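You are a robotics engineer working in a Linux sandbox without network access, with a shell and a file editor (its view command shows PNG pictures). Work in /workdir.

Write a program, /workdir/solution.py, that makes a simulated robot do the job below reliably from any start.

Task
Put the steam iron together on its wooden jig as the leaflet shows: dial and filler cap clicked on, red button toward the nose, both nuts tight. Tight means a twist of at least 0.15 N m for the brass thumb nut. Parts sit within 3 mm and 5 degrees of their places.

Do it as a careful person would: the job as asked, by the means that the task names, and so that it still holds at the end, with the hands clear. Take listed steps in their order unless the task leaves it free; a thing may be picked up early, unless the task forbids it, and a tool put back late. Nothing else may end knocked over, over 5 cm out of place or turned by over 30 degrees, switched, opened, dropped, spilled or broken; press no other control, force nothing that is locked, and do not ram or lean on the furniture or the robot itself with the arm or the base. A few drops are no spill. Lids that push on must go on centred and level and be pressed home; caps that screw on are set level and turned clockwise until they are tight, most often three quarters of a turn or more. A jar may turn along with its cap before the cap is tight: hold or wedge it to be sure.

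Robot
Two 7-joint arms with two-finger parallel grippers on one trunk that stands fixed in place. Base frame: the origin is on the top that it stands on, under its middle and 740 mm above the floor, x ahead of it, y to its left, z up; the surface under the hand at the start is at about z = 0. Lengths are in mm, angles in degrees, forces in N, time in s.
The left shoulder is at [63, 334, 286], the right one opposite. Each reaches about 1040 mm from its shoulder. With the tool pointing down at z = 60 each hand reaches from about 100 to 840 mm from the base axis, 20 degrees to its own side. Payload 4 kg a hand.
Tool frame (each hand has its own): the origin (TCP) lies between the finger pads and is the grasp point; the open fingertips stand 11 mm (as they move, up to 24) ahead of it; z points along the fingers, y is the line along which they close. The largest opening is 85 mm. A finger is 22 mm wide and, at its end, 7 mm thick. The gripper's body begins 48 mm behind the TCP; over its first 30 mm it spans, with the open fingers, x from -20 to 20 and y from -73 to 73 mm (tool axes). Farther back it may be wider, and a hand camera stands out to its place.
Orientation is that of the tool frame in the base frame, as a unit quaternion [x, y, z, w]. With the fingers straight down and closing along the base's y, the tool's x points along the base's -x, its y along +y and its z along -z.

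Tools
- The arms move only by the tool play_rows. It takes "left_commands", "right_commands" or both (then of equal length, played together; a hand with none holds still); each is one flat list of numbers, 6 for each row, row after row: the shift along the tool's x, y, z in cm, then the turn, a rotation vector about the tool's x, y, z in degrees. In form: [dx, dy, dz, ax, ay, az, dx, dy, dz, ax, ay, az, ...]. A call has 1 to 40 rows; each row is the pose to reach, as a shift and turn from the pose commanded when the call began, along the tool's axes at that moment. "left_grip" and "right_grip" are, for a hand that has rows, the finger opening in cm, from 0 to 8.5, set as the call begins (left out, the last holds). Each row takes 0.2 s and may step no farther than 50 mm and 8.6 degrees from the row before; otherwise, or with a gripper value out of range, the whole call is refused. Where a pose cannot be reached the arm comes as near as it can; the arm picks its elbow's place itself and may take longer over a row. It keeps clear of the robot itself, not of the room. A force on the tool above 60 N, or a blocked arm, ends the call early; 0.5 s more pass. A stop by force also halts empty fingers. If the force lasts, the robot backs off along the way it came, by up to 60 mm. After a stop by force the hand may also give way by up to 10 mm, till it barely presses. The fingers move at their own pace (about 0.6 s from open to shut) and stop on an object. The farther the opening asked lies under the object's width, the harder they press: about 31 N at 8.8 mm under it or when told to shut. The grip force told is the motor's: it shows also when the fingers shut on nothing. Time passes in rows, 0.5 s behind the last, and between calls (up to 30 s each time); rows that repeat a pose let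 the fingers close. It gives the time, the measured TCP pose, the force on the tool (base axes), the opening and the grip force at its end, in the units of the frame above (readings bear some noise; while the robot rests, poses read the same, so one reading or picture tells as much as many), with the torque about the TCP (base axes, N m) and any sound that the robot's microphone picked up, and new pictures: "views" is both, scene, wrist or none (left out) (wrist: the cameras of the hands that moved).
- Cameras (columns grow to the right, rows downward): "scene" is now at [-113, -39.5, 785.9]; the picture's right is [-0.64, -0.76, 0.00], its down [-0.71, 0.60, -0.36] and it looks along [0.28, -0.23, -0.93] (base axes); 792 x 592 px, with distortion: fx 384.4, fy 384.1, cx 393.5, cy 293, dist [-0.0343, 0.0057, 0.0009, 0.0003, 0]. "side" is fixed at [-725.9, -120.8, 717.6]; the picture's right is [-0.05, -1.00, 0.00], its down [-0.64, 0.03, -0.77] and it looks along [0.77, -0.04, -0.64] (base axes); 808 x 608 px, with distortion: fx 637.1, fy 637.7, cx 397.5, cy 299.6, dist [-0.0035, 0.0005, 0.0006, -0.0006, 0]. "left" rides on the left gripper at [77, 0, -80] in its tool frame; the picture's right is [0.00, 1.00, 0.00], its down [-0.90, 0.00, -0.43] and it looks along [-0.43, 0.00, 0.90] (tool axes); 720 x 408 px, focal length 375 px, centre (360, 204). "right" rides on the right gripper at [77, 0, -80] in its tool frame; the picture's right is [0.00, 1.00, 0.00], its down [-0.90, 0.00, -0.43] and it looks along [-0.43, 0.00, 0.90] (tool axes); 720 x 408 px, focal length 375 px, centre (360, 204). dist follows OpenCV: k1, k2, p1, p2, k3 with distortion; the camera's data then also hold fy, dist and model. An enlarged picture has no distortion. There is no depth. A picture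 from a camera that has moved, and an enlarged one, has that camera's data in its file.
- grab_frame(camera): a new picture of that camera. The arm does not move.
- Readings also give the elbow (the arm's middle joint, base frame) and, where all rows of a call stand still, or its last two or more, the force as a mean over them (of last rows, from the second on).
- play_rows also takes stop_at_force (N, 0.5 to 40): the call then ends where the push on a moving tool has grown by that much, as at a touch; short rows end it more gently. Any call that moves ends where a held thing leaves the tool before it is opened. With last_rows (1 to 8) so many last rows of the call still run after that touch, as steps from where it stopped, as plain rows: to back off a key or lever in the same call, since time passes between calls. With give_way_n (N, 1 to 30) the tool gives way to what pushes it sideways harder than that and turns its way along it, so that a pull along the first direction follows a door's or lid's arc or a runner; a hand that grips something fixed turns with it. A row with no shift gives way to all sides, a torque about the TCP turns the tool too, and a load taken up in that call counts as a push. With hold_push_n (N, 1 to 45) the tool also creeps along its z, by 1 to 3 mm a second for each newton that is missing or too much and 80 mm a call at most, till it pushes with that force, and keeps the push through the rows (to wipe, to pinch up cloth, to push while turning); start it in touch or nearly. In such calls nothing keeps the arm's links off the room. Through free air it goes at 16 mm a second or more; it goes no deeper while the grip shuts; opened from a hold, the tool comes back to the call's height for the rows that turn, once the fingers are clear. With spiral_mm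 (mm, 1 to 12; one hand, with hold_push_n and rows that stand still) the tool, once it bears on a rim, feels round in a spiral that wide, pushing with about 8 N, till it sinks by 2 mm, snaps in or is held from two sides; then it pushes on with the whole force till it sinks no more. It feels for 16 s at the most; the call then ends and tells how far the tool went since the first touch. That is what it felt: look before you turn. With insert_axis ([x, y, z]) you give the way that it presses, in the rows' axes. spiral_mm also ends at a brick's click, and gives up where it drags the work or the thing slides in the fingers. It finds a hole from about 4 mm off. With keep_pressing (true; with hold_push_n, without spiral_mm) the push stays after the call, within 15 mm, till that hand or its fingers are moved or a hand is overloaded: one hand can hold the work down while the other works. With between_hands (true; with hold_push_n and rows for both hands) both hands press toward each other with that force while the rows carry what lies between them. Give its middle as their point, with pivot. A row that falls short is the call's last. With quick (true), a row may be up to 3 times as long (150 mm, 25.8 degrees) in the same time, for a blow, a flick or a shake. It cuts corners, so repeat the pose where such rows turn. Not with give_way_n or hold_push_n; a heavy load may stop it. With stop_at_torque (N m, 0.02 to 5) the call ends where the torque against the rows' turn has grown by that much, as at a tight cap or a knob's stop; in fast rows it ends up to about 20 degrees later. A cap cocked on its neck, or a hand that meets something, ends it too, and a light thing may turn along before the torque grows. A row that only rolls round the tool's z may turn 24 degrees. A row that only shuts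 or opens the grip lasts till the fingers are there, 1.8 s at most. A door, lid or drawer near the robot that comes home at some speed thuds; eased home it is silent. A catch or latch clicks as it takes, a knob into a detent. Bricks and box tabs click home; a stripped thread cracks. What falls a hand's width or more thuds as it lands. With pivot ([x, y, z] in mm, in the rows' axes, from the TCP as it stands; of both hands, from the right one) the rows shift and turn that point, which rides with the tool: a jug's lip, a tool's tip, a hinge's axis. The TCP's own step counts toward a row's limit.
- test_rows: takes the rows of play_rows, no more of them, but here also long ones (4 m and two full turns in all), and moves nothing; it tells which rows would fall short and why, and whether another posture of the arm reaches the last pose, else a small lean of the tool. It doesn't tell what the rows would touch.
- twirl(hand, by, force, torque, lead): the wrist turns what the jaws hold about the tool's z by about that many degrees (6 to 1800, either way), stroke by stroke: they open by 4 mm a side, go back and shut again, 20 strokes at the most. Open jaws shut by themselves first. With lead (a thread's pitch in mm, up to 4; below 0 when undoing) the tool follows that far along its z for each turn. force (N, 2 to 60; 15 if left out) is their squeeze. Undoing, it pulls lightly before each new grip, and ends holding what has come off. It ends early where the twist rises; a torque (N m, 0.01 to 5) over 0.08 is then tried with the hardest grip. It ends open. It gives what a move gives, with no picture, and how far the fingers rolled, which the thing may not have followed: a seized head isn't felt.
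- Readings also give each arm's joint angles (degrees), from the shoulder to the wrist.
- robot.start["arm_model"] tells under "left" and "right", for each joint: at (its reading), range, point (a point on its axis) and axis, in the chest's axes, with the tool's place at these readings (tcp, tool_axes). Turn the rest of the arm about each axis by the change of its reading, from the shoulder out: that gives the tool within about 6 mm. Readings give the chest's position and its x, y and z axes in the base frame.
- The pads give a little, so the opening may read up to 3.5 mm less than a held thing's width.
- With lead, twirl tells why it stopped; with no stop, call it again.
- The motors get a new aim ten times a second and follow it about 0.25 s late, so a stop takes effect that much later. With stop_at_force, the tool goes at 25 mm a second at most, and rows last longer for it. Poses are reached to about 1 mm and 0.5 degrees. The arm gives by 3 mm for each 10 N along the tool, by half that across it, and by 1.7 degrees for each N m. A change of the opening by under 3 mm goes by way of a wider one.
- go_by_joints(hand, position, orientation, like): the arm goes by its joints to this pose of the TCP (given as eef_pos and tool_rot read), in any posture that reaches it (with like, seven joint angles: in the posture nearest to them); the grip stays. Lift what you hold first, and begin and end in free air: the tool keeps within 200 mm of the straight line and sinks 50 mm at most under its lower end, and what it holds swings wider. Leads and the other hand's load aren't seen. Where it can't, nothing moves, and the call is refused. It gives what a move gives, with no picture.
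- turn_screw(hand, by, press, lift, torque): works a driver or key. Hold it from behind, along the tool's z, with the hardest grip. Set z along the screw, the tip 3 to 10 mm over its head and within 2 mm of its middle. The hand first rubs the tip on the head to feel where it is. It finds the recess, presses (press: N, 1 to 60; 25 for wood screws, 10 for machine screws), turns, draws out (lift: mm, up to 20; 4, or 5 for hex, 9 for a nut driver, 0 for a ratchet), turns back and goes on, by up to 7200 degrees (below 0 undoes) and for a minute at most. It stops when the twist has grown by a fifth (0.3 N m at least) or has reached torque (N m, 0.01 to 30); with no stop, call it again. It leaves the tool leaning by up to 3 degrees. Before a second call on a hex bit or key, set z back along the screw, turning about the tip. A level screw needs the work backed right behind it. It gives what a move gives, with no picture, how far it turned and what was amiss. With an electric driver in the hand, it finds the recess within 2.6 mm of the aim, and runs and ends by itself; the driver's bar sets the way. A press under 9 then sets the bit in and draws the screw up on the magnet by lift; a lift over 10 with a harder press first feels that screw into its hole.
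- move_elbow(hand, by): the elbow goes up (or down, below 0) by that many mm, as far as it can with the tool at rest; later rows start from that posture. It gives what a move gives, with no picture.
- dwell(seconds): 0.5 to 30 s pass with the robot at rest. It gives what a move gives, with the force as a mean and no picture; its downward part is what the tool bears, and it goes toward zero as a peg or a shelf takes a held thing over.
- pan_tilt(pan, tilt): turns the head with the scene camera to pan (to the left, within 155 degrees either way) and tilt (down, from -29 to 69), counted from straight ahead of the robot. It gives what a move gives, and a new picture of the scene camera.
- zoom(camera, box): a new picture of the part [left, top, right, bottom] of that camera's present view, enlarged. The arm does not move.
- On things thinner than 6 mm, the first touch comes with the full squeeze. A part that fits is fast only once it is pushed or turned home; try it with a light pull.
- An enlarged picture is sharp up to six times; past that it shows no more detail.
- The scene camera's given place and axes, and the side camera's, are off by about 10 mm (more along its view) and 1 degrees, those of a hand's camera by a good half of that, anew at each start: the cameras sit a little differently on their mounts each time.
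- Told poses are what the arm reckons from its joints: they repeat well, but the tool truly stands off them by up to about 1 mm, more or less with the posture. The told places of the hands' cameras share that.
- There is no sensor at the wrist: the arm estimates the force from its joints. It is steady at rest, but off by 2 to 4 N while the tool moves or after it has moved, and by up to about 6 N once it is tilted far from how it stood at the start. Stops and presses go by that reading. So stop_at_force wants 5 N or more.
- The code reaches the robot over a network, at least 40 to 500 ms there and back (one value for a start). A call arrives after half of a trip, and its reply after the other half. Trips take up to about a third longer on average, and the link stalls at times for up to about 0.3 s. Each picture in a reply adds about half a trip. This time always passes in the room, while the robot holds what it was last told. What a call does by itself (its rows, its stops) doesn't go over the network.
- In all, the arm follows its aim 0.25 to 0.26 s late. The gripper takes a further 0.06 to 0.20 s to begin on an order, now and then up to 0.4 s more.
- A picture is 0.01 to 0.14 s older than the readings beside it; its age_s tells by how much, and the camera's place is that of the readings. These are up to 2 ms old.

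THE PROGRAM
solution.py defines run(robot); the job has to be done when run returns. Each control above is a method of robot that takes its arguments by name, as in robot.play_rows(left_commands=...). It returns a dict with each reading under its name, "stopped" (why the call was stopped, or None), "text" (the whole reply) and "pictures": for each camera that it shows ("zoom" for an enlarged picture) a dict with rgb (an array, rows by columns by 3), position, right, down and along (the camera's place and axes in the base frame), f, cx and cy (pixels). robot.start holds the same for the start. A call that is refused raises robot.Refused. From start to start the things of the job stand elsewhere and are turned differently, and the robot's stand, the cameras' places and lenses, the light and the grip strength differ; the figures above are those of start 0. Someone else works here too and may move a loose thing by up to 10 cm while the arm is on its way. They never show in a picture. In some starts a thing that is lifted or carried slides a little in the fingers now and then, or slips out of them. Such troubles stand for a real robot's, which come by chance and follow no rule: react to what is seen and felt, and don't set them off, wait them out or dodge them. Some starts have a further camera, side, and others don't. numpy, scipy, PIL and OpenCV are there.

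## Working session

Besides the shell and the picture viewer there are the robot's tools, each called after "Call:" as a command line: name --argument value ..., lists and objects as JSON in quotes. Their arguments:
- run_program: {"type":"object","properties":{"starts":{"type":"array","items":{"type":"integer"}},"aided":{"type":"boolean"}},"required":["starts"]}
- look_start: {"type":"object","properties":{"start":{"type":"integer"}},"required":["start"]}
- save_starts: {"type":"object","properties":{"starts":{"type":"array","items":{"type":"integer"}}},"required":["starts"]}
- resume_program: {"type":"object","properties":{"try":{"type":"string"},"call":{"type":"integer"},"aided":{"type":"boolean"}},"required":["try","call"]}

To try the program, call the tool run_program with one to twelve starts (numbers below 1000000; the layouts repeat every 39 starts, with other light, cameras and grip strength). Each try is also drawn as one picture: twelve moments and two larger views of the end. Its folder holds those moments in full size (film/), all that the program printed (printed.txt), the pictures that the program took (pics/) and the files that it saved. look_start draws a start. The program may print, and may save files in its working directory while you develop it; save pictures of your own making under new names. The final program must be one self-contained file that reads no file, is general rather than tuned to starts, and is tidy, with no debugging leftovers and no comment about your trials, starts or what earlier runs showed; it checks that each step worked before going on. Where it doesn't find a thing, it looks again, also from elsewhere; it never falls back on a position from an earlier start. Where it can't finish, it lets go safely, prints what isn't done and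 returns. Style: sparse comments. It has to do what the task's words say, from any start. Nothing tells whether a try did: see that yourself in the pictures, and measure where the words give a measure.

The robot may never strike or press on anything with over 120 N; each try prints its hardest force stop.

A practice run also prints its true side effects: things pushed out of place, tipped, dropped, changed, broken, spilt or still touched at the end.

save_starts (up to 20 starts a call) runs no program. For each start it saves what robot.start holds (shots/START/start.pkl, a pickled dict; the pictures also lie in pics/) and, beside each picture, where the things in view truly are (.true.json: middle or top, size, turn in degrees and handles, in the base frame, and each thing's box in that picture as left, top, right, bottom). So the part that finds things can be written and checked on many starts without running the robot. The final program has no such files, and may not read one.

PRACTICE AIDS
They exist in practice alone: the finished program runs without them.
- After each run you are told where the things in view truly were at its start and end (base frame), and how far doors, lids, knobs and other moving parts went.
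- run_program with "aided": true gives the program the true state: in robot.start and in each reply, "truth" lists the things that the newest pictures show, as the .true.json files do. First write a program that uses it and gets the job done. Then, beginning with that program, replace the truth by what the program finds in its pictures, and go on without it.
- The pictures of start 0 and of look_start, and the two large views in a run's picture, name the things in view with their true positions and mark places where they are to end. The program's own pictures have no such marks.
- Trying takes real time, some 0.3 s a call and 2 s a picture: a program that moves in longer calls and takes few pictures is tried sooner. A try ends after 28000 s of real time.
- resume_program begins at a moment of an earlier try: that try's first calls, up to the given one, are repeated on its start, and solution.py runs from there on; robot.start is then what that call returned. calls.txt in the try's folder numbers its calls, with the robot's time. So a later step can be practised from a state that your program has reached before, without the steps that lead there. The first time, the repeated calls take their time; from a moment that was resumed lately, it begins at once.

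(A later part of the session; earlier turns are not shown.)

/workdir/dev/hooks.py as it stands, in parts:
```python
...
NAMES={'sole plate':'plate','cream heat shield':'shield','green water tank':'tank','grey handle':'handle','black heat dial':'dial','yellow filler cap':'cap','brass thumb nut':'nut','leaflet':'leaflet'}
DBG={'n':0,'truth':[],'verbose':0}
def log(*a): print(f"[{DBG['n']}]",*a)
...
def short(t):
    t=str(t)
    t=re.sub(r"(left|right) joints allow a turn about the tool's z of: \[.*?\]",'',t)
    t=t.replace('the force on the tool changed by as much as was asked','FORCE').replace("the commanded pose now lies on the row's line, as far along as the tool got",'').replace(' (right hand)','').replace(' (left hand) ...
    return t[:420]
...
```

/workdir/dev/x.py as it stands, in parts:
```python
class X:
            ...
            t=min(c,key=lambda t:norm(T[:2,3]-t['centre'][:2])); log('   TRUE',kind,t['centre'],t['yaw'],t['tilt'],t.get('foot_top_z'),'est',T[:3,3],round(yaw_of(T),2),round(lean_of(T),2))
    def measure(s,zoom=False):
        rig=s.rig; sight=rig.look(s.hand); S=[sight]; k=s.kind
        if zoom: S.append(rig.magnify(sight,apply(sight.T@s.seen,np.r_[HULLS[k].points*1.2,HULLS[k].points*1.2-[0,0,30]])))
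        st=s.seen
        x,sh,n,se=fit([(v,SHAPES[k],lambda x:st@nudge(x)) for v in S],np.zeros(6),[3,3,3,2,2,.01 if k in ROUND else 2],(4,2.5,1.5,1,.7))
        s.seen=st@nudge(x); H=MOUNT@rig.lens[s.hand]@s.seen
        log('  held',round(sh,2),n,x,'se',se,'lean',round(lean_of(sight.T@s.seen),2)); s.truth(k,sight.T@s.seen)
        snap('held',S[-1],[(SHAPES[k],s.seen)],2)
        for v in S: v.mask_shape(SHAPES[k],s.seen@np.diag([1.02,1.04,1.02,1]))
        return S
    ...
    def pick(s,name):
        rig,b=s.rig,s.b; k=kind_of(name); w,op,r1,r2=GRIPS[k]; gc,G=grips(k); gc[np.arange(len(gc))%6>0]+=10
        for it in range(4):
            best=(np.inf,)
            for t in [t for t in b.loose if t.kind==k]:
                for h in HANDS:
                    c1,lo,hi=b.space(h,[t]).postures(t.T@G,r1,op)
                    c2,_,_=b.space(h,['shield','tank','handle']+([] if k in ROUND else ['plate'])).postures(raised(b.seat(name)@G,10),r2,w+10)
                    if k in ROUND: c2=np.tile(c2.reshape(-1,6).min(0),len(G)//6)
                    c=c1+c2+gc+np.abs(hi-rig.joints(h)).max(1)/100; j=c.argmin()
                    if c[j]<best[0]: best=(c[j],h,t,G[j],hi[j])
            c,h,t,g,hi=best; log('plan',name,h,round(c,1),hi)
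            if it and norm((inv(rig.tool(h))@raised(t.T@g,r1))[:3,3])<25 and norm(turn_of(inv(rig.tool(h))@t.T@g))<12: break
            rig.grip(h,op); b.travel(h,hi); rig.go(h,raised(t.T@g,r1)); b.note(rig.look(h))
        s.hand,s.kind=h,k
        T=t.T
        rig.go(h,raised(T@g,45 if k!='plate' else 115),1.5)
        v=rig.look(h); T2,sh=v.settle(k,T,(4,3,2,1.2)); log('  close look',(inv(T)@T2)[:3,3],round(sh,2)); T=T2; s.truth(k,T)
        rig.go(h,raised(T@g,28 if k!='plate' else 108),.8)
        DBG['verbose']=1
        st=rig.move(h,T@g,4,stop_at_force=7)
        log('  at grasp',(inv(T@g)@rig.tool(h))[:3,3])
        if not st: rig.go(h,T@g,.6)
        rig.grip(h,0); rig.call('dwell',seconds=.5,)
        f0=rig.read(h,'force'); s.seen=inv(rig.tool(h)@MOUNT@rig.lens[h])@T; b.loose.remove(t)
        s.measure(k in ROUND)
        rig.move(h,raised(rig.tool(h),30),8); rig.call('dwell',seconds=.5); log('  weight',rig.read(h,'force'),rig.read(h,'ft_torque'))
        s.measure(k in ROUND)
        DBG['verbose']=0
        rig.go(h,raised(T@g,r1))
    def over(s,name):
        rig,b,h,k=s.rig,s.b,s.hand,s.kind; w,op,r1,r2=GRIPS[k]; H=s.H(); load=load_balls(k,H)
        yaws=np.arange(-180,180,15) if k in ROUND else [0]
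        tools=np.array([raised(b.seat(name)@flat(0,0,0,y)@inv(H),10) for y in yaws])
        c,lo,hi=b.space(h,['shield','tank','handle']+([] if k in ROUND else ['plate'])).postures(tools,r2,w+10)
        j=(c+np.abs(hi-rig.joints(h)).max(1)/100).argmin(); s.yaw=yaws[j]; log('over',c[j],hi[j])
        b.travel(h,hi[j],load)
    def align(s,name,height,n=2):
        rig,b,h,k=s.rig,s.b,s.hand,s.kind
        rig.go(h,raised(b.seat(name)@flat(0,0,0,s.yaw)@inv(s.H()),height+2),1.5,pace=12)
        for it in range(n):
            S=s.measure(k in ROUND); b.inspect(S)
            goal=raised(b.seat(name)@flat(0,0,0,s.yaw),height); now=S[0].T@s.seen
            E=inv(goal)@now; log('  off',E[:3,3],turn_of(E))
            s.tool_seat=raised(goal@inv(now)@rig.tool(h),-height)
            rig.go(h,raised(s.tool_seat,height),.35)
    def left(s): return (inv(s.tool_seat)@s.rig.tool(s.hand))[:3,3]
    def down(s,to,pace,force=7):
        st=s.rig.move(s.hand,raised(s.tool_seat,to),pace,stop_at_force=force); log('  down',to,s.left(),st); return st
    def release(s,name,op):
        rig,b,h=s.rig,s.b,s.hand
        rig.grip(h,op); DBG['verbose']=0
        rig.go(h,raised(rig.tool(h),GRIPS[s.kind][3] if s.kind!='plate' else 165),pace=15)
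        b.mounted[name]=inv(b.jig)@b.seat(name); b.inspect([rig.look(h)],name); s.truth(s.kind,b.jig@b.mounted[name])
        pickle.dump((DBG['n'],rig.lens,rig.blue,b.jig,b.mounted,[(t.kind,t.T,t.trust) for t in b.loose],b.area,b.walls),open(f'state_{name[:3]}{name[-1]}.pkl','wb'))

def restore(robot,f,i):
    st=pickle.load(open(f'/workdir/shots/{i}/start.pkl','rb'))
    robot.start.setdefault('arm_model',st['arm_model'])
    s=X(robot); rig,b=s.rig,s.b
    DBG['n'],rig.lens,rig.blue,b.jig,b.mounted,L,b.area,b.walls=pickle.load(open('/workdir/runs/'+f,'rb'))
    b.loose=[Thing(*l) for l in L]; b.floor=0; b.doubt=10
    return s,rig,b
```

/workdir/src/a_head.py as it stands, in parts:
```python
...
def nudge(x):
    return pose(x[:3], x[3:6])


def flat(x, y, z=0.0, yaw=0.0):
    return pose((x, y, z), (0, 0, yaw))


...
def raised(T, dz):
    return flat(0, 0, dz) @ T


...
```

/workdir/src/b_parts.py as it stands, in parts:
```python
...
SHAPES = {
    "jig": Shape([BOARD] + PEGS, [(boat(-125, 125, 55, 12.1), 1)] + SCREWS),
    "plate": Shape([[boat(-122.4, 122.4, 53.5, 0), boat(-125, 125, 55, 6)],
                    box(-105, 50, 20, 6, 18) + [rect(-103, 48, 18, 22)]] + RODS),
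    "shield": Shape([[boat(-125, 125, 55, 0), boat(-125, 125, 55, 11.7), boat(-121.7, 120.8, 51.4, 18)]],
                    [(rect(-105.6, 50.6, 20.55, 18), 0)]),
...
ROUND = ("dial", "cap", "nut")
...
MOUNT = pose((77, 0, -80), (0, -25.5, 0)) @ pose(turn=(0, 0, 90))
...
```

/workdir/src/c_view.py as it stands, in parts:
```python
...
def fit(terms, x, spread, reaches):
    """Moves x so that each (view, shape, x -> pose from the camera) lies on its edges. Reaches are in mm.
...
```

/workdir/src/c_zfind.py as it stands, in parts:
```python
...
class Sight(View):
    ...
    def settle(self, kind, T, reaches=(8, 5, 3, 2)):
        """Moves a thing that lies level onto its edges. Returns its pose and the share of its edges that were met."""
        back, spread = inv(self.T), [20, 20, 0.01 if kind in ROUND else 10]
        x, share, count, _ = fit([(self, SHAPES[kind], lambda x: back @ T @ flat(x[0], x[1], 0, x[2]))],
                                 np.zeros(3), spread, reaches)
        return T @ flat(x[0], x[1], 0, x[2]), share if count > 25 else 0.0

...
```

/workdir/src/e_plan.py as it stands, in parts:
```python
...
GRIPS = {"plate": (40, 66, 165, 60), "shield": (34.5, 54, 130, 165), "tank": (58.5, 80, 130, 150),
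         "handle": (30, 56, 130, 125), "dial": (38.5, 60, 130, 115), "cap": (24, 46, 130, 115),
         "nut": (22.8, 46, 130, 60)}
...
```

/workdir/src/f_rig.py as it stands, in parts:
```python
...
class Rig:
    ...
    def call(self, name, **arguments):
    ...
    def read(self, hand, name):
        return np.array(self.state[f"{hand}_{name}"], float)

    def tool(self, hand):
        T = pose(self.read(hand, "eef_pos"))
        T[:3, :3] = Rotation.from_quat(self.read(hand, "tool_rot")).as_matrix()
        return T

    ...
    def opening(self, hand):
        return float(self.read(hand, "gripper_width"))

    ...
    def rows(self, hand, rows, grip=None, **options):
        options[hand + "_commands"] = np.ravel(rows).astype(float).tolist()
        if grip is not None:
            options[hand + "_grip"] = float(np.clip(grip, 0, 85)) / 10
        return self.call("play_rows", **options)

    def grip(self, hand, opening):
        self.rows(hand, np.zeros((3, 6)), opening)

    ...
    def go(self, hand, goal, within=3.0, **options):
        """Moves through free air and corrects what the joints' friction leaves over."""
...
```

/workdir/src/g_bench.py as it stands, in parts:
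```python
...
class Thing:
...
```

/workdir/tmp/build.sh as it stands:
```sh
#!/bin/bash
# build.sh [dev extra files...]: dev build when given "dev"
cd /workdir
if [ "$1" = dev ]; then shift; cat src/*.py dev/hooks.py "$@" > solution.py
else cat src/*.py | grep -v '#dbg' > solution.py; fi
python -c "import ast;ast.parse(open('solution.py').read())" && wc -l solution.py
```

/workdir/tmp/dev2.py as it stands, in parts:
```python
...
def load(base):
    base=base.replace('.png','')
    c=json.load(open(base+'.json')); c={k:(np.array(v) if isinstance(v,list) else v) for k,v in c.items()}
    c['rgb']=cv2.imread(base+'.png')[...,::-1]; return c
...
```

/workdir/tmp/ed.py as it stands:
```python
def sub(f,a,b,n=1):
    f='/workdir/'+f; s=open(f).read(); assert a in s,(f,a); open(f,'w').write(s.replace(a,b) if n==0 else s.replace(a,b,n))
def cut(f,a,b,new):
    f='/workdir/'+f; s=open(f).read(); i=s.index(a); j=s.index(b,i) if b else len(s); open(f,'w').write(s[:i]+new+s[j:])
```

Call:
resume_program --try "009_start28" --call 214 --aided true

```text
start 28: the program ran to its end; ended at 386 s after 57 calls; force stops 0; side effects: none; picture: runs/010_start28/film.png
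truly, at the start (base frame, mm): sole plate middle [189.0, 173.0, 67.0], turned 163.0 degrees; cream heat shield middle [210.0, -635.0, 9.0], turned -91.0 degrees; green water tank middle [448.0, 123.0, 19.0], turned 110.0 degrees; grey handle middle [479.0, -583.0, 33.0], turned -177.0 degrees; black heat dial middle [471.0, -490.0, 8.0], turned 55.0 degrees; yellow filler cap middle [473.0, -239.0, 8.0], turned 4.0 degrees; brass thumb nut middle [451.0, -358.0, 7.0], turned 75.0 degrees; brass thumb nut middle [517.0, -341.0, 7.0], turned -46.0 degrees; leaflet middle [663.0, -252.0, 133.0], turned -86.0 degrees
truly, at the end (base frame, mm): sole plate middle [311.0, -259.0, 79.0], turned -90.0 degrees; cream heat shield middle [310.0, -259.0, 27.0], turned -90.0 degrees; green water tank middle [424.0, 24.0, 19.0], turned 148.0 degrees; grey handle middle [479.0, -583.0, 33.0], turned -177.0 degrees; black heat dial middle [311.0, -232.0, 42.0], turned 131.0 degrees; yellow filler cap middle [473.0, -239.0, 8.0], turned 4.0 degrees; brass thumb nut middle [451.0, -358.0, 7.0], turned 75.0 degrees; brass thumb nut middle [517.0, -341.0, 7.0], turned -46.0 degrees; leaflet middle [663.0, -252.0, 133.0], turned -86.0 degrees
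50.0], 0, 131.0)
[239]  > play_rows {} t 359.5 [ 311.9 -232.    75.2] F [-0.1 -2.   1.2] w 0.0 15.6 | None | 
[240]    T ([310.0, -231.0, 42.0], [34.0, 50.0], 0, 131.0)
[241]  > play_rows {} t 361.1 [ 311.9 -232.    76. ] F [-0.4 -2.1  1.4] w 0.0 15.9 | None | 
[242]    T ([310.0, -231.0, 42.0], [34.0, 50.0], 0, 131.0)
[243]  > play_rows {} t 362.6 [ 311.8 -232.    76. ] F [-0.3 -2.3  1.3] w 0.0 15.2 | None | 
[244]    T ([310.0, -231.0, 42.0], [34.0, 50.0], 0, 131.0)
[245]  > play_rows {} t 364.1 [ 311.7 -232.2   76.8] F [ 1.1 -3.1  1.6] w 0.0 16.0 | None | 
[246]    T ([310.0, -231.0, 42.0], [34.0, 50.0], 0, 131.0)
[247]  > play_rows {} t 365.6 [ 311.8 -232.1   77.9] F [ 0.3 -2.9  0.8] w 0.0 15.9 | None | 
[248]    T ([310.0, -231.0, 42.0], [34.0, 50.0], 0, 131.0)
[249]  > play_rows {'right_grip': 6.0} t 367.6 [ 311.7 -232.1   77.8] F [ 0.3 -2.9  0.8] w 60.5 0.0 | None | 
[250]    T ([310.0, -231.0, 42.0], [34.0, 50.0], 0, 131.0)
[252]    T ([310.0, -231.0, 42.0], [34.0, 50.0], 0, 131.0)
[253]  > play_rows {'right_grip': 0.0} t 371.5 [ 311.7 -232.1   77.8] F [ 0.2 -2.6  0.6] w 0.0 17.7 | None | 
[254]  > play_rows {} t 372.8 [ 311.7 -232.1   77.8] F [ 0.1 -2.4  0.8] w 0.0 18.0 | None | 
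[255]    T ([310.0, -231.0, 42.0], [34.0, 50.0], 0, 131.0)
[256]  > play_rows {} t 374.3 [ 311.7 -232.3   76.6] F [ 0.1 -2.5  0.6] w 0.0 18.2 | None | 
[257]    T ([310.0, -231.0, 42.0], [34.0, 50.0], 0, 131.0)
[258]  > play_rows {} t 375.8 [ 311.8 -231.9   75.7] F [-0.8 -2.3  0.6] w 0.0 18.0 | None | 
[259]    T ([310.0, -231.0, 42.0], [34.0, 50.0], 0, 131.0)
[260]  > play_rows {} t 377.3 [ 311.7 -232.2   74.9] F [-0.2 -2.4  0.3] w 0.0 18.1 | None | 
[261]    T ([310.0, -231.0, 42.0], [34.0, 50.0], 0, 131.0)
[262]  > play_rows {} t 378.9 [ 311.8 -232.    74. ] F [ 0.3 -1.4  1.6] w 0.0 18.1 | None | 
[263]    T ([310.0, -231.0, 42.0], [34.0, 50.0], 0, 131.0)
[264]  > play_rows {} t 380.4 [ 311.8 -232.    73.9] F [-0.3 -1.6  3.8] w 0.0 13.7 | None | 
[265]    T ([310.0, -231.0, 42.0], [34.0, 50.0], 0, 131.0)
[266]  > play_rows {} t 381.9 [ 311.8 -232.    73.9] F [-0.2 -1.6  3.8] w 0.0 13.9 | None | 
[267]    T ([310.0, -231.0, 42.0], [34.0, 50.0], 0, 131.0)
[268]  > play_rows {} t 383.5 [ 311.8 -232.    73.9] F [-0.8 -2.   6.7] w 0.0 13.7 | None | 
[269]    T ([310.0, -231.0, 42.0], [34.0, 50.0], 0, 131.0)
[270]  > play_rows {'right_grip': 6.0} t 385.8 [ 311.5 -232.    74.1] F [-1.  -1.2  0.2] w 60.5 0.1 | None | 
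[271]    T ([311.0, -232.0, 42.0], [34.0, 50.0], 0, 131.0)
```

```bash
cd /workdir && cut -c1-260 runs/010_start28/printed.txt | sed 's/play_rows //'
```

```text
[215]  > {'stop_at_force': 7} t 338.4 [ 311.1 -232.1   87.2] F [ 0.5 -1.2  0.7] w 40.0 23.7 | None | 
[216]    T {'name': 'black heat dial', 'centre': [311.0, -232.0, 69.0], 'size': [40.0, 38.0, 16.0], 'yaw': 129.0, 'tilt': 0, 'foot_top_z': [61.0, 77.0]}
[218]    T ([311.0, -232.0, 69.0], [61.0, 77.0], 0, 129.0)
[219]  > {'hold_push_n': 12} t 342.5 [ 311.5 -232.6   70. ] F [ 0.  -2.   0.5] w 40.0 23.6 | None | 
[220]    T ([311.0, -232.0, 52.0], [43.0, 60.0], 0, 129.0)
[221] [ 311.6 -232.5   70.2] [-0.3 -1.8  0.6]
[222]    T ([311.0, -232.0, 52.0], [43.0, 60.0], 0, 129.0)
[223]  > {'right_grip': 6.0} t 346.2 [ 311.6 -232.5   70.1] F [-0.5 -2.   0.7] w 60.1 0.1 | None | 
[224]    T ([311.0, -232.0, 42.0], [34.0, 50.0], 0, 130.0)
[226]    T ([311.0, -232.0, 42.0], [34.0, 50.0], 0, 130.0)
[227]  > {'right_grip': 0.0} t 350.2 [ 311.8 -232.    74. ] F [-1.9 -2.9 13.9] w 0.0 13.9 | None | 
[228]    T ([310.0, -231.0, 42.0], [34.0, 50.0], 0, 131.0)
[229]  > {} t 351.8 [ 311.8 -232.    74. ] F [-1.8 -2.3 11. ] w 0.0 14.1 | None | 
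[230]    T ([310.0, -231.0, 42.0], [34.0, 50.0], 0, 131.0)
[231]  > {} t 353.4 [ 311.8 -232.    74. ] F [-1.4 -1.9  8.2] w 0.0 14.1 | None | 
[232]    T ([310.0, -231.0, 42.0], [34.0, 50.0], 0, 131.0)
[233]  > {} t 354.9 [ 311.8 -232.    74. ] F [-1.4 -1.8  8.1] w 0.0 14.2 | None | 
[234]    T ([310.0, -231.0, 42.0], [34.0, 50.0], 0, 131.0)
[235]  > {} t 356.5 [ 311.8 -232.    74. ] F [-1.  -1.8  5.1] w 0.0 14.1 | None | 
[236]    T ([310.0, -231.0, 42.0], [34.0, 50.0], 0, 131.0)
[237]  > {} t 357.9 [ 311.8 -232.    74.1] F [-0.4 -1.7  1.6] w 0.0 16.2 | row 3: the held thing left the tool; the commanded pose is now the measured one |  / row 3: the held thing left the tool; the commanded pose is now the measured one
[238]    T ([310.0, -231.0, 42.0], [34.0, 50.0], 0, 131.0)
[239]  > {} t 359.5 [ 311.9 -232.    75.2] F [-0.1 -2.   1.2] w 0.0 15.6 | None | 
[240]    T ([310.0, -231.0, 42.0], [34.0, 50.0], 0, 131.0)
[241]  > {} t 361.1 [ 311.9 -232.    76. ] F [-0.4 -2.1  1.4] w 0.0 15.9 | None | 
[242]    T ([310.0, -231.0, 42.0], [34.0, 50.0], 0, 131.0)
[243]  > {} t 362.6 [ 311.8 -232.    76. ] F [-0.3 -2.3  1.3] w 0.0 15.2 | None | 
[244]    T ([310.0, -231.0, 42.0], [34.0, 50.0], 0, 131.0)
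[245]  > {} t 364.1 [ 311.7 -232.2   76.8] F [ 1.1 -3.1  1.6] w 0.0 16.0 | None | 
[246]    T ([310.0, -231.0, 42.0], [34.0, 50.0], 0, 131.0)
[247]  > {} t 365.6 [ 311.8 -232.1   77.9] F [ 0.3 -2.9  0.8] w 0.0 15.9 | None | 
[248]    T ([310.0, -231.0, 42.0], [34.0, 50.0], 0, 131.0)
[249]  > {'right_grip': 6.0} t 367.6 [ 311.7 -232.1   77.8] F [ 0.3 -2.9  0.8] w 60.5 0.0 | None | 
[250]    T ([310.0, -231.0, 42.0], [34.0, 50.0], 0, 131.0)
[252]    T ([310.0, -231.0, 42.0], [34.0, 50.0], 0, 131.0)
[253]  > {'right_grip': 0.0} t 371.5 [ 311.7 -232.1   77.8] F [ 0.2 -2.6  0.6] w 0.0 17.7 | None | 
[254]  > {} t 372.8 [ 311.7 -232.1   77.8] F [ 0.1 -2.4  0.8] w 0.0 18.0 | None | 
[255]    T ([310.0, -231.0, 42.0], [34.0, 50.0], 0, 131.0)
[256]  > {} t 374.3 [ 311.7 -232.3   76.6] F [ 0.1 -2.5  0.6] w 0.0 18.2 | None | 
[257]    T ([310.0, -231.0, 42.0], [34.0, 50.0], 0, 131.0)
[258]  > {} t 375.8 [ 311.8 -231.9   75.7] F [-0.8 -2.3  0.6] w 0.0 18.0 | None | 
[259]    T ([310.0, -231.0, 42.0], [34.0, 50.0], 0, 131.0)
[260]  > {} t 377.3 [ 311.7 -232.2   74.9] F [-0.2 -2.4  0.3] w 0.0 18.1 | None | 
[261]    T ([310.0, -231.0, 42.0], [34.0, 50.0], 0, 131.0)
[262]  > {} t 378.9 [ 311.8 -232.    74. ] F [ 0.3 -1.4  1.6] w 0.0 18.1 | None | 
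[263]    T ([310.0, -231.0, 42.0], [34.0, 50.0], 0, 131.0)
[264]  > {} t 380.4 [ 311.8 -232.    73.9] F [-0.3 -1.6  3.8] w 0.0 13.7 | None | 
[265]    T ([310.0, -231.0, 42.0], [34.0, 50.0], 0, 131.0)
[266]  > {} t 381.9 [ 311.8 -232.    73.9] F [-0.2 -1.6  3.8] w 0.0 13.9 | None | 
[267]    T ([310.0, -231.0, 42.0], [34.0, 50.0], 0, 131.0)
[268]  > {} t 383.5 [ 311.8 -232.    73.9] F [-0.8 -2.   6.7] w 0.0 13.7 | None | 
[269]    T ([310.0, -231.0, 42.0], [34.0, 50.0], 0, 131.0)
[270]  > {'right_grip': 6.0} t 385.8 [ 311.5 -232.    74.1] F [-1.  -1.2  0.2] w 60.5 0.1 | None | 
[271]    T ([311.0, -232.0, 42.0], [34.0, 50.0], 0, 131.0)
```

```bash
cd /workdir && python - <<'E'
exec(open('tmp/ed.py').read())
sub('dev/x.py',"""        x,sh,n,se=fit([(v,SHAPES[k],lambda x:st@nudge(x)) for v in S],np.zeros(6),[3,3,3,2,2,.01 if k in ROUND else 2],(4,2.5,1.5,1,.7))
        s.seen=st@nudge(x);""","""        C=inv(MOUNT@rig.lens[s.hand]); mv=lambda x:C@nudge(x)@inv(C)@st
        if first: mv=lambda x:st@nudge(x)
        x,sh,n,se=fit([(v,SHAPES[k],mv) for v in S],np.zeros(6),[3,3,.15,.05,.05,.01 if k in ROUND else 2] if first else [3,.1,3,.05,3,.05],(5,4,2.5,1.5,1,.7))
        s.seen=mv(x);""")
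sub('dev/x.py',"def measure(s,zoom=False):","def measure(s,zoom=False,first=False):")
sub('dev/x.py',"b.loose.remove(t)\n        s.measure(k in ROUND)","b.loose.remove(t)\n        s.measure(k in ROUND,True)")
sub('dev/x.py',"v.settle(k,T,(4,3,2,1.2))","v.settle(k,T,(8,6,4,3,2,1.2))")
sub('dev/x.py',"        DBG['verbose']=1\n        st=","        st=")
sub('dev/x.py',"        if not st: rig.go(h,T@g,.6)\n","")
sub('dev/x.py',"def left(s): return (inv(s.tool_seat)@s.rig.tool(s.hand))[:3,3]","def left(s): return s.rig.tool(s.hand)[:3,3]-s.tool_seat[:3,3]")
sub('dev/x.py',"s.left(),st)","s.left(),short(st))")
sub('dev/x.py',"rig.go(h,raised(s.tool_seat,height),.35)","rig.go(h,raised(s.tool_seat,height),.6)")
E
cat > dev/exp4.py <<'E'
def run(robot):
    s,rig,b=restore(robot,'008_start28/state_plae.pkl',28)
    import glob,json
    tr=[t for f in glob.glob('/workdir/shots/28/pics/*.true.json') for t in json.load(open(f))['things'] if t['name']=='cream heat shield'][0]
    b.loose.append(Thing('shield',flat(*tr['centre'][:2],0,tr['yaw']),.5))
    s.pick('shield'); s.over('shield'); s.align('shield',138,1); s.down(28,5); s.align('shield',26,1); s.down(9.5,1.5); s.release('shield',46)
    s.pick('tank'); s.over('tank'); s.align('tank',125); 
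    if not s.down(103,1): s.down(8,4,10); s.down(-2,1.5)
    s.release('tank',75)
    def T(tag,r=None):
        h=s.hand; o=f"{tag} z{s.left()} F{rig.read(h,'force')} T{rig.read(h,'ft_torque')} w{rig.opening(h)} "+(short(' / '.join(l for l in r['text'].split('\n') if l.startswith(('heard','stopped','fingers','strokes')))) if r else '')
        rig.call('grab_frame',camera=h)
        c=[t for t in DBG['truth'] if NAMES.get(t['name'])==s.kind]
        t=max(c,key=lambda t:t['centre'][2]) if c else None
        log('##',o,t and (t['foot_top_z'],t['tilt'],t['yaw']))
    for name,hv in (('dial',17),('cap',15)):
        s.pick(name); s.over(name); s.align(name,hv); h=s.hand
        s.down(4,1); T('above')
        for i in range(12): 
            T('push',rig.rows(h,[[0,0,.08,0,0,0]]*3))
            if rig.read(h,'force')[2]>16: break
        T('open',rig.rows(h,np.zeros((3,6)),60 if name=='dial' else 46)); T('dwell',rig.call('dwell',seconds=1))
        T('shut',rig.rows(h,np.zeros((3,6)),0))
        for i in range(12):
            r=rig.rows(h,[[0,0,-.08,0,0,0]]*3); T('pull',r)
            if 'pop' in r['text']: break
        for i in range(20):
            T('push',rig.rows(h,[[0,0,.08,0,0,0]]*3))
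            if rig.read(h,'force')[2]>16: break
        s.release(name,GRIPS[name][1])
    s.pick('handle'); s.over('handle'); s.align('handle',92)
    if not s.down(75,1): s.down(8,4,10); s.down(-3,1.5)
    s.release('handle',52)
    for name in ('nut 1','nut 2'):
        s.pick(name); s.over(name); s.align(name,24); h=s.hand; s.down(2,1,6); T('contact')
        for i in range(8):
            r=rig.call('twirl',hand=h,by=360,force=15,torque=.25,lead=.8); T('twirl',r)
            if r['stopped']: break
            if i>0: rig.go(h,raised(s.tool_seat,2),.6)
        rig.go(h,raised(s.tool_seat,0),.6)
        if name=='nut 1':
            for i in range(3):
                T('shut',rig.rows(h,np.zeros((3,6)),0))
                for j in range(8): T('turn',rig.rows(h,[[0,0,0,0,0,2*k] for k in (1,2,3,3,3)]))
                rig.grip(h,40); rig.rows(h,[[0,0,0,0,0,-12*k] for k in (1,2,3,4,4)])
        else:
            for tq in (.2,.3,.5,1.):
                r=rig.call('twirl',hand=h,by=120,force=15,torque=tq,lead=.8); T(f'twirl{tq}',r)
        s.release(name,46)
    print('.\n'*900)
E
tmp/build.sh dev dev/x.py dev/exp4.py
```

```text
1259 solution.py
```

Call:
resume_program --try "008_start28" --call 101 --aided true

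```text
start 28: the program crashed; ended at 1052 s after 501 calls; force stops 0; side effects: none; picture: runs/011_start28/film.png
truly, at the start (base frame, mm): sole plate middle [189.0, 173.0, 67.0], turned 163.0 degrees; cream heat shield middle [210.0, -635.0, 9.0], turned -91.0 degrees; green water tank middle [448.0, 123.0, 19.0], turned 110.0 degrees; grey handle middle [479.0, -583.0, 33.0], turned -177.0 degrees; black heat dial middle [471.0, -490.0, 8.0], turned 55.0 degrees; yellow filler cap middle [473.0, -239.0, 8.0], turned 4.0 degrees; brass thumb nut middle [451.0, -358.0, 7.0], turned 75.0 degrees; brass thumb nut middle [517.0, -341.0, 7.0], turned -46.0 degrees; leaflet middle [663.0, -252.0, 133.0], turned -86.0 degrees
truly, at the end (base frame, mm): sole plate middle [309.0, -259.0, 79.0], turned -90.0 degrees; cream heat shield middle [309.0, -259.0, 27.0], turned -90.0 degrees; green water tank middle [309.0, -258.0, 54.0], turned -90.0 degrees; grey handle middle [309.0, -230.0, 97.0], turned -91.0 degrees; black heat dial middle [309.0, -231.0, 72.0], turned 130.0 degrees; yellow filler cap middle [308.0, -331.0, 72.0], turned 18.0 degrees; brass thumb nut middle [310.0, -169.0, 136.0], turned 71.0 degrees; brass thumb nut middle [309.0, -294.0, 139.0], turned -3.0 degrees; leaflet middle [663.0, -252.0, 133.0], turned -86.0 degrees
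ight [-0.1  0.2 -0.9] [ 0.08 -0.06 -0.03]
[578]   held 0.97 161 [ 0.03  0.    0.18 -0.01 -0.62 -0.  ] se [0.14 0.03 0.18 0.05 0.24 0.05] lean 0.58
[578]    TRUE nut [517.0, -341.0, 37.0] -46.0 0 [30.0, 43.0] est [ 517.4  -341.58   29.76] -0.08 0.58
[579] over 0.36807502724842567 [  7.63  -2.05   0.14 124.76  -0.7   57.02  62.28]
[583]   held 0.93 161 [ 0.01 -0.01  0.   -0.   -0.07 -0.  ] se [0.15 0.03 0.19 0.05 0.26 0.05] lean 0.41
[583]    TRUE nut [308.0, -293.0, 163.0] -16.0 1 [156.0, 169.0] est [ 308.19 -292.37  155.87] 29.54 0.41
[583]   inspect 0.81 882 [ 0.92  0.39 -0.99  0.31 -0.22 -0.13] pl[-0.14 -0.44 -0.12] sh[0.12 0.02 0.02] ta[-0.23 -0.66 -0.45] di[-0.11 -0.35  0.  ] ca[-0.23 -1.18 -0.  ] ha[-0.45  0.4   0.13] nu[0. 0. 0.]
[583]   off [0.15 1.03 3.12] [0.31 0.28 0.17]
[586]   held 0.93 162 [-0.   -0.01  0.01 -0.    0.01 -0.  ] se [0.15 0.03 0.19 0.05 0.26 0.05] lean 0.1
[586]    TRUE nut [308.0, -294.0, 160.0] -16.0 1 [153.0, 166.0] est [ 308.81 -293.51  152.57] 29.06 0.1
[586]   inspect 0.83 891 [ 0.04  0.19  0.01  0.16 -0.15  0.14] pl[0.07 0.2  0.06] sh[-0.15 -0.15 -0.14] ta[-0.08 -0.27 -0.16] di[-0.05 -0.46  0.  ] ca[-0.11 -0.94 -0.  ] ha[-0.43 -0.3  -0.06] nu[0. 0. 0.]
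[586]   off [-0.26  0.07 -0.19] [-0.12  0.01 -0.5 ]
[588]  > play_rows {'stop_at_force': 6} t 954.6 [ 309.6 -294.   161.9] F [ 0.6 -2.2  0.5] w 24.1 23.8 | row 22: FORCE;  |  / row 22: FORCE; 
[588]   down 2 [0.81 0.19 5.71] row 22: FORCE; 
[589] ## contact z[0.81 0.19 5.71] F[ 0.6 -2.2  0.5] T[ 0.37 -0.09  0.05] w24.1  ([135.0, 148.0], 0, -16.0)
[591] ## twirl z[ 0.51 -0.71  4.41] F[-0.7 -2.  -0.4] T[ 0.25 -0.18 -0.04] w36.7 fingers rolled: 360.0 / strokes: 3 ([134.0, 147.0], 0, -13.0)
[593] ## twirl z[ 0.21 -0.51  3.51] F[-1.6 -2.   0.3] T[ 0.33 -0.2  -0.09] w36.0 fingers rolled: 360.0 / strokes: 3 ([133.0, 146.0], 0, -4.0)
[598] ## twirl z[ 0.21 -0.91  0.61] F[ 1.2 -1.1 -0.4] T[ 0.17  0.11 -0.02] w35.3 fingers rolled: 360.0 / strokes: 3 ([132.0, 145.0], 0, -3.0)
Traceback (most recent call last):
  File "solution.py", line 1248, in run
    if i>0: rig.go(h,raised(s.tool_seat,2),.6)
            ~~~~~~^^^^^^^^^^^^^^^^^^^^^^^^^^^^
  File "solution.py", line 806, in go
    raise Trouble(f"the {hand} arm falls short")
<run_path>.Trouble: the right arm falls short
```

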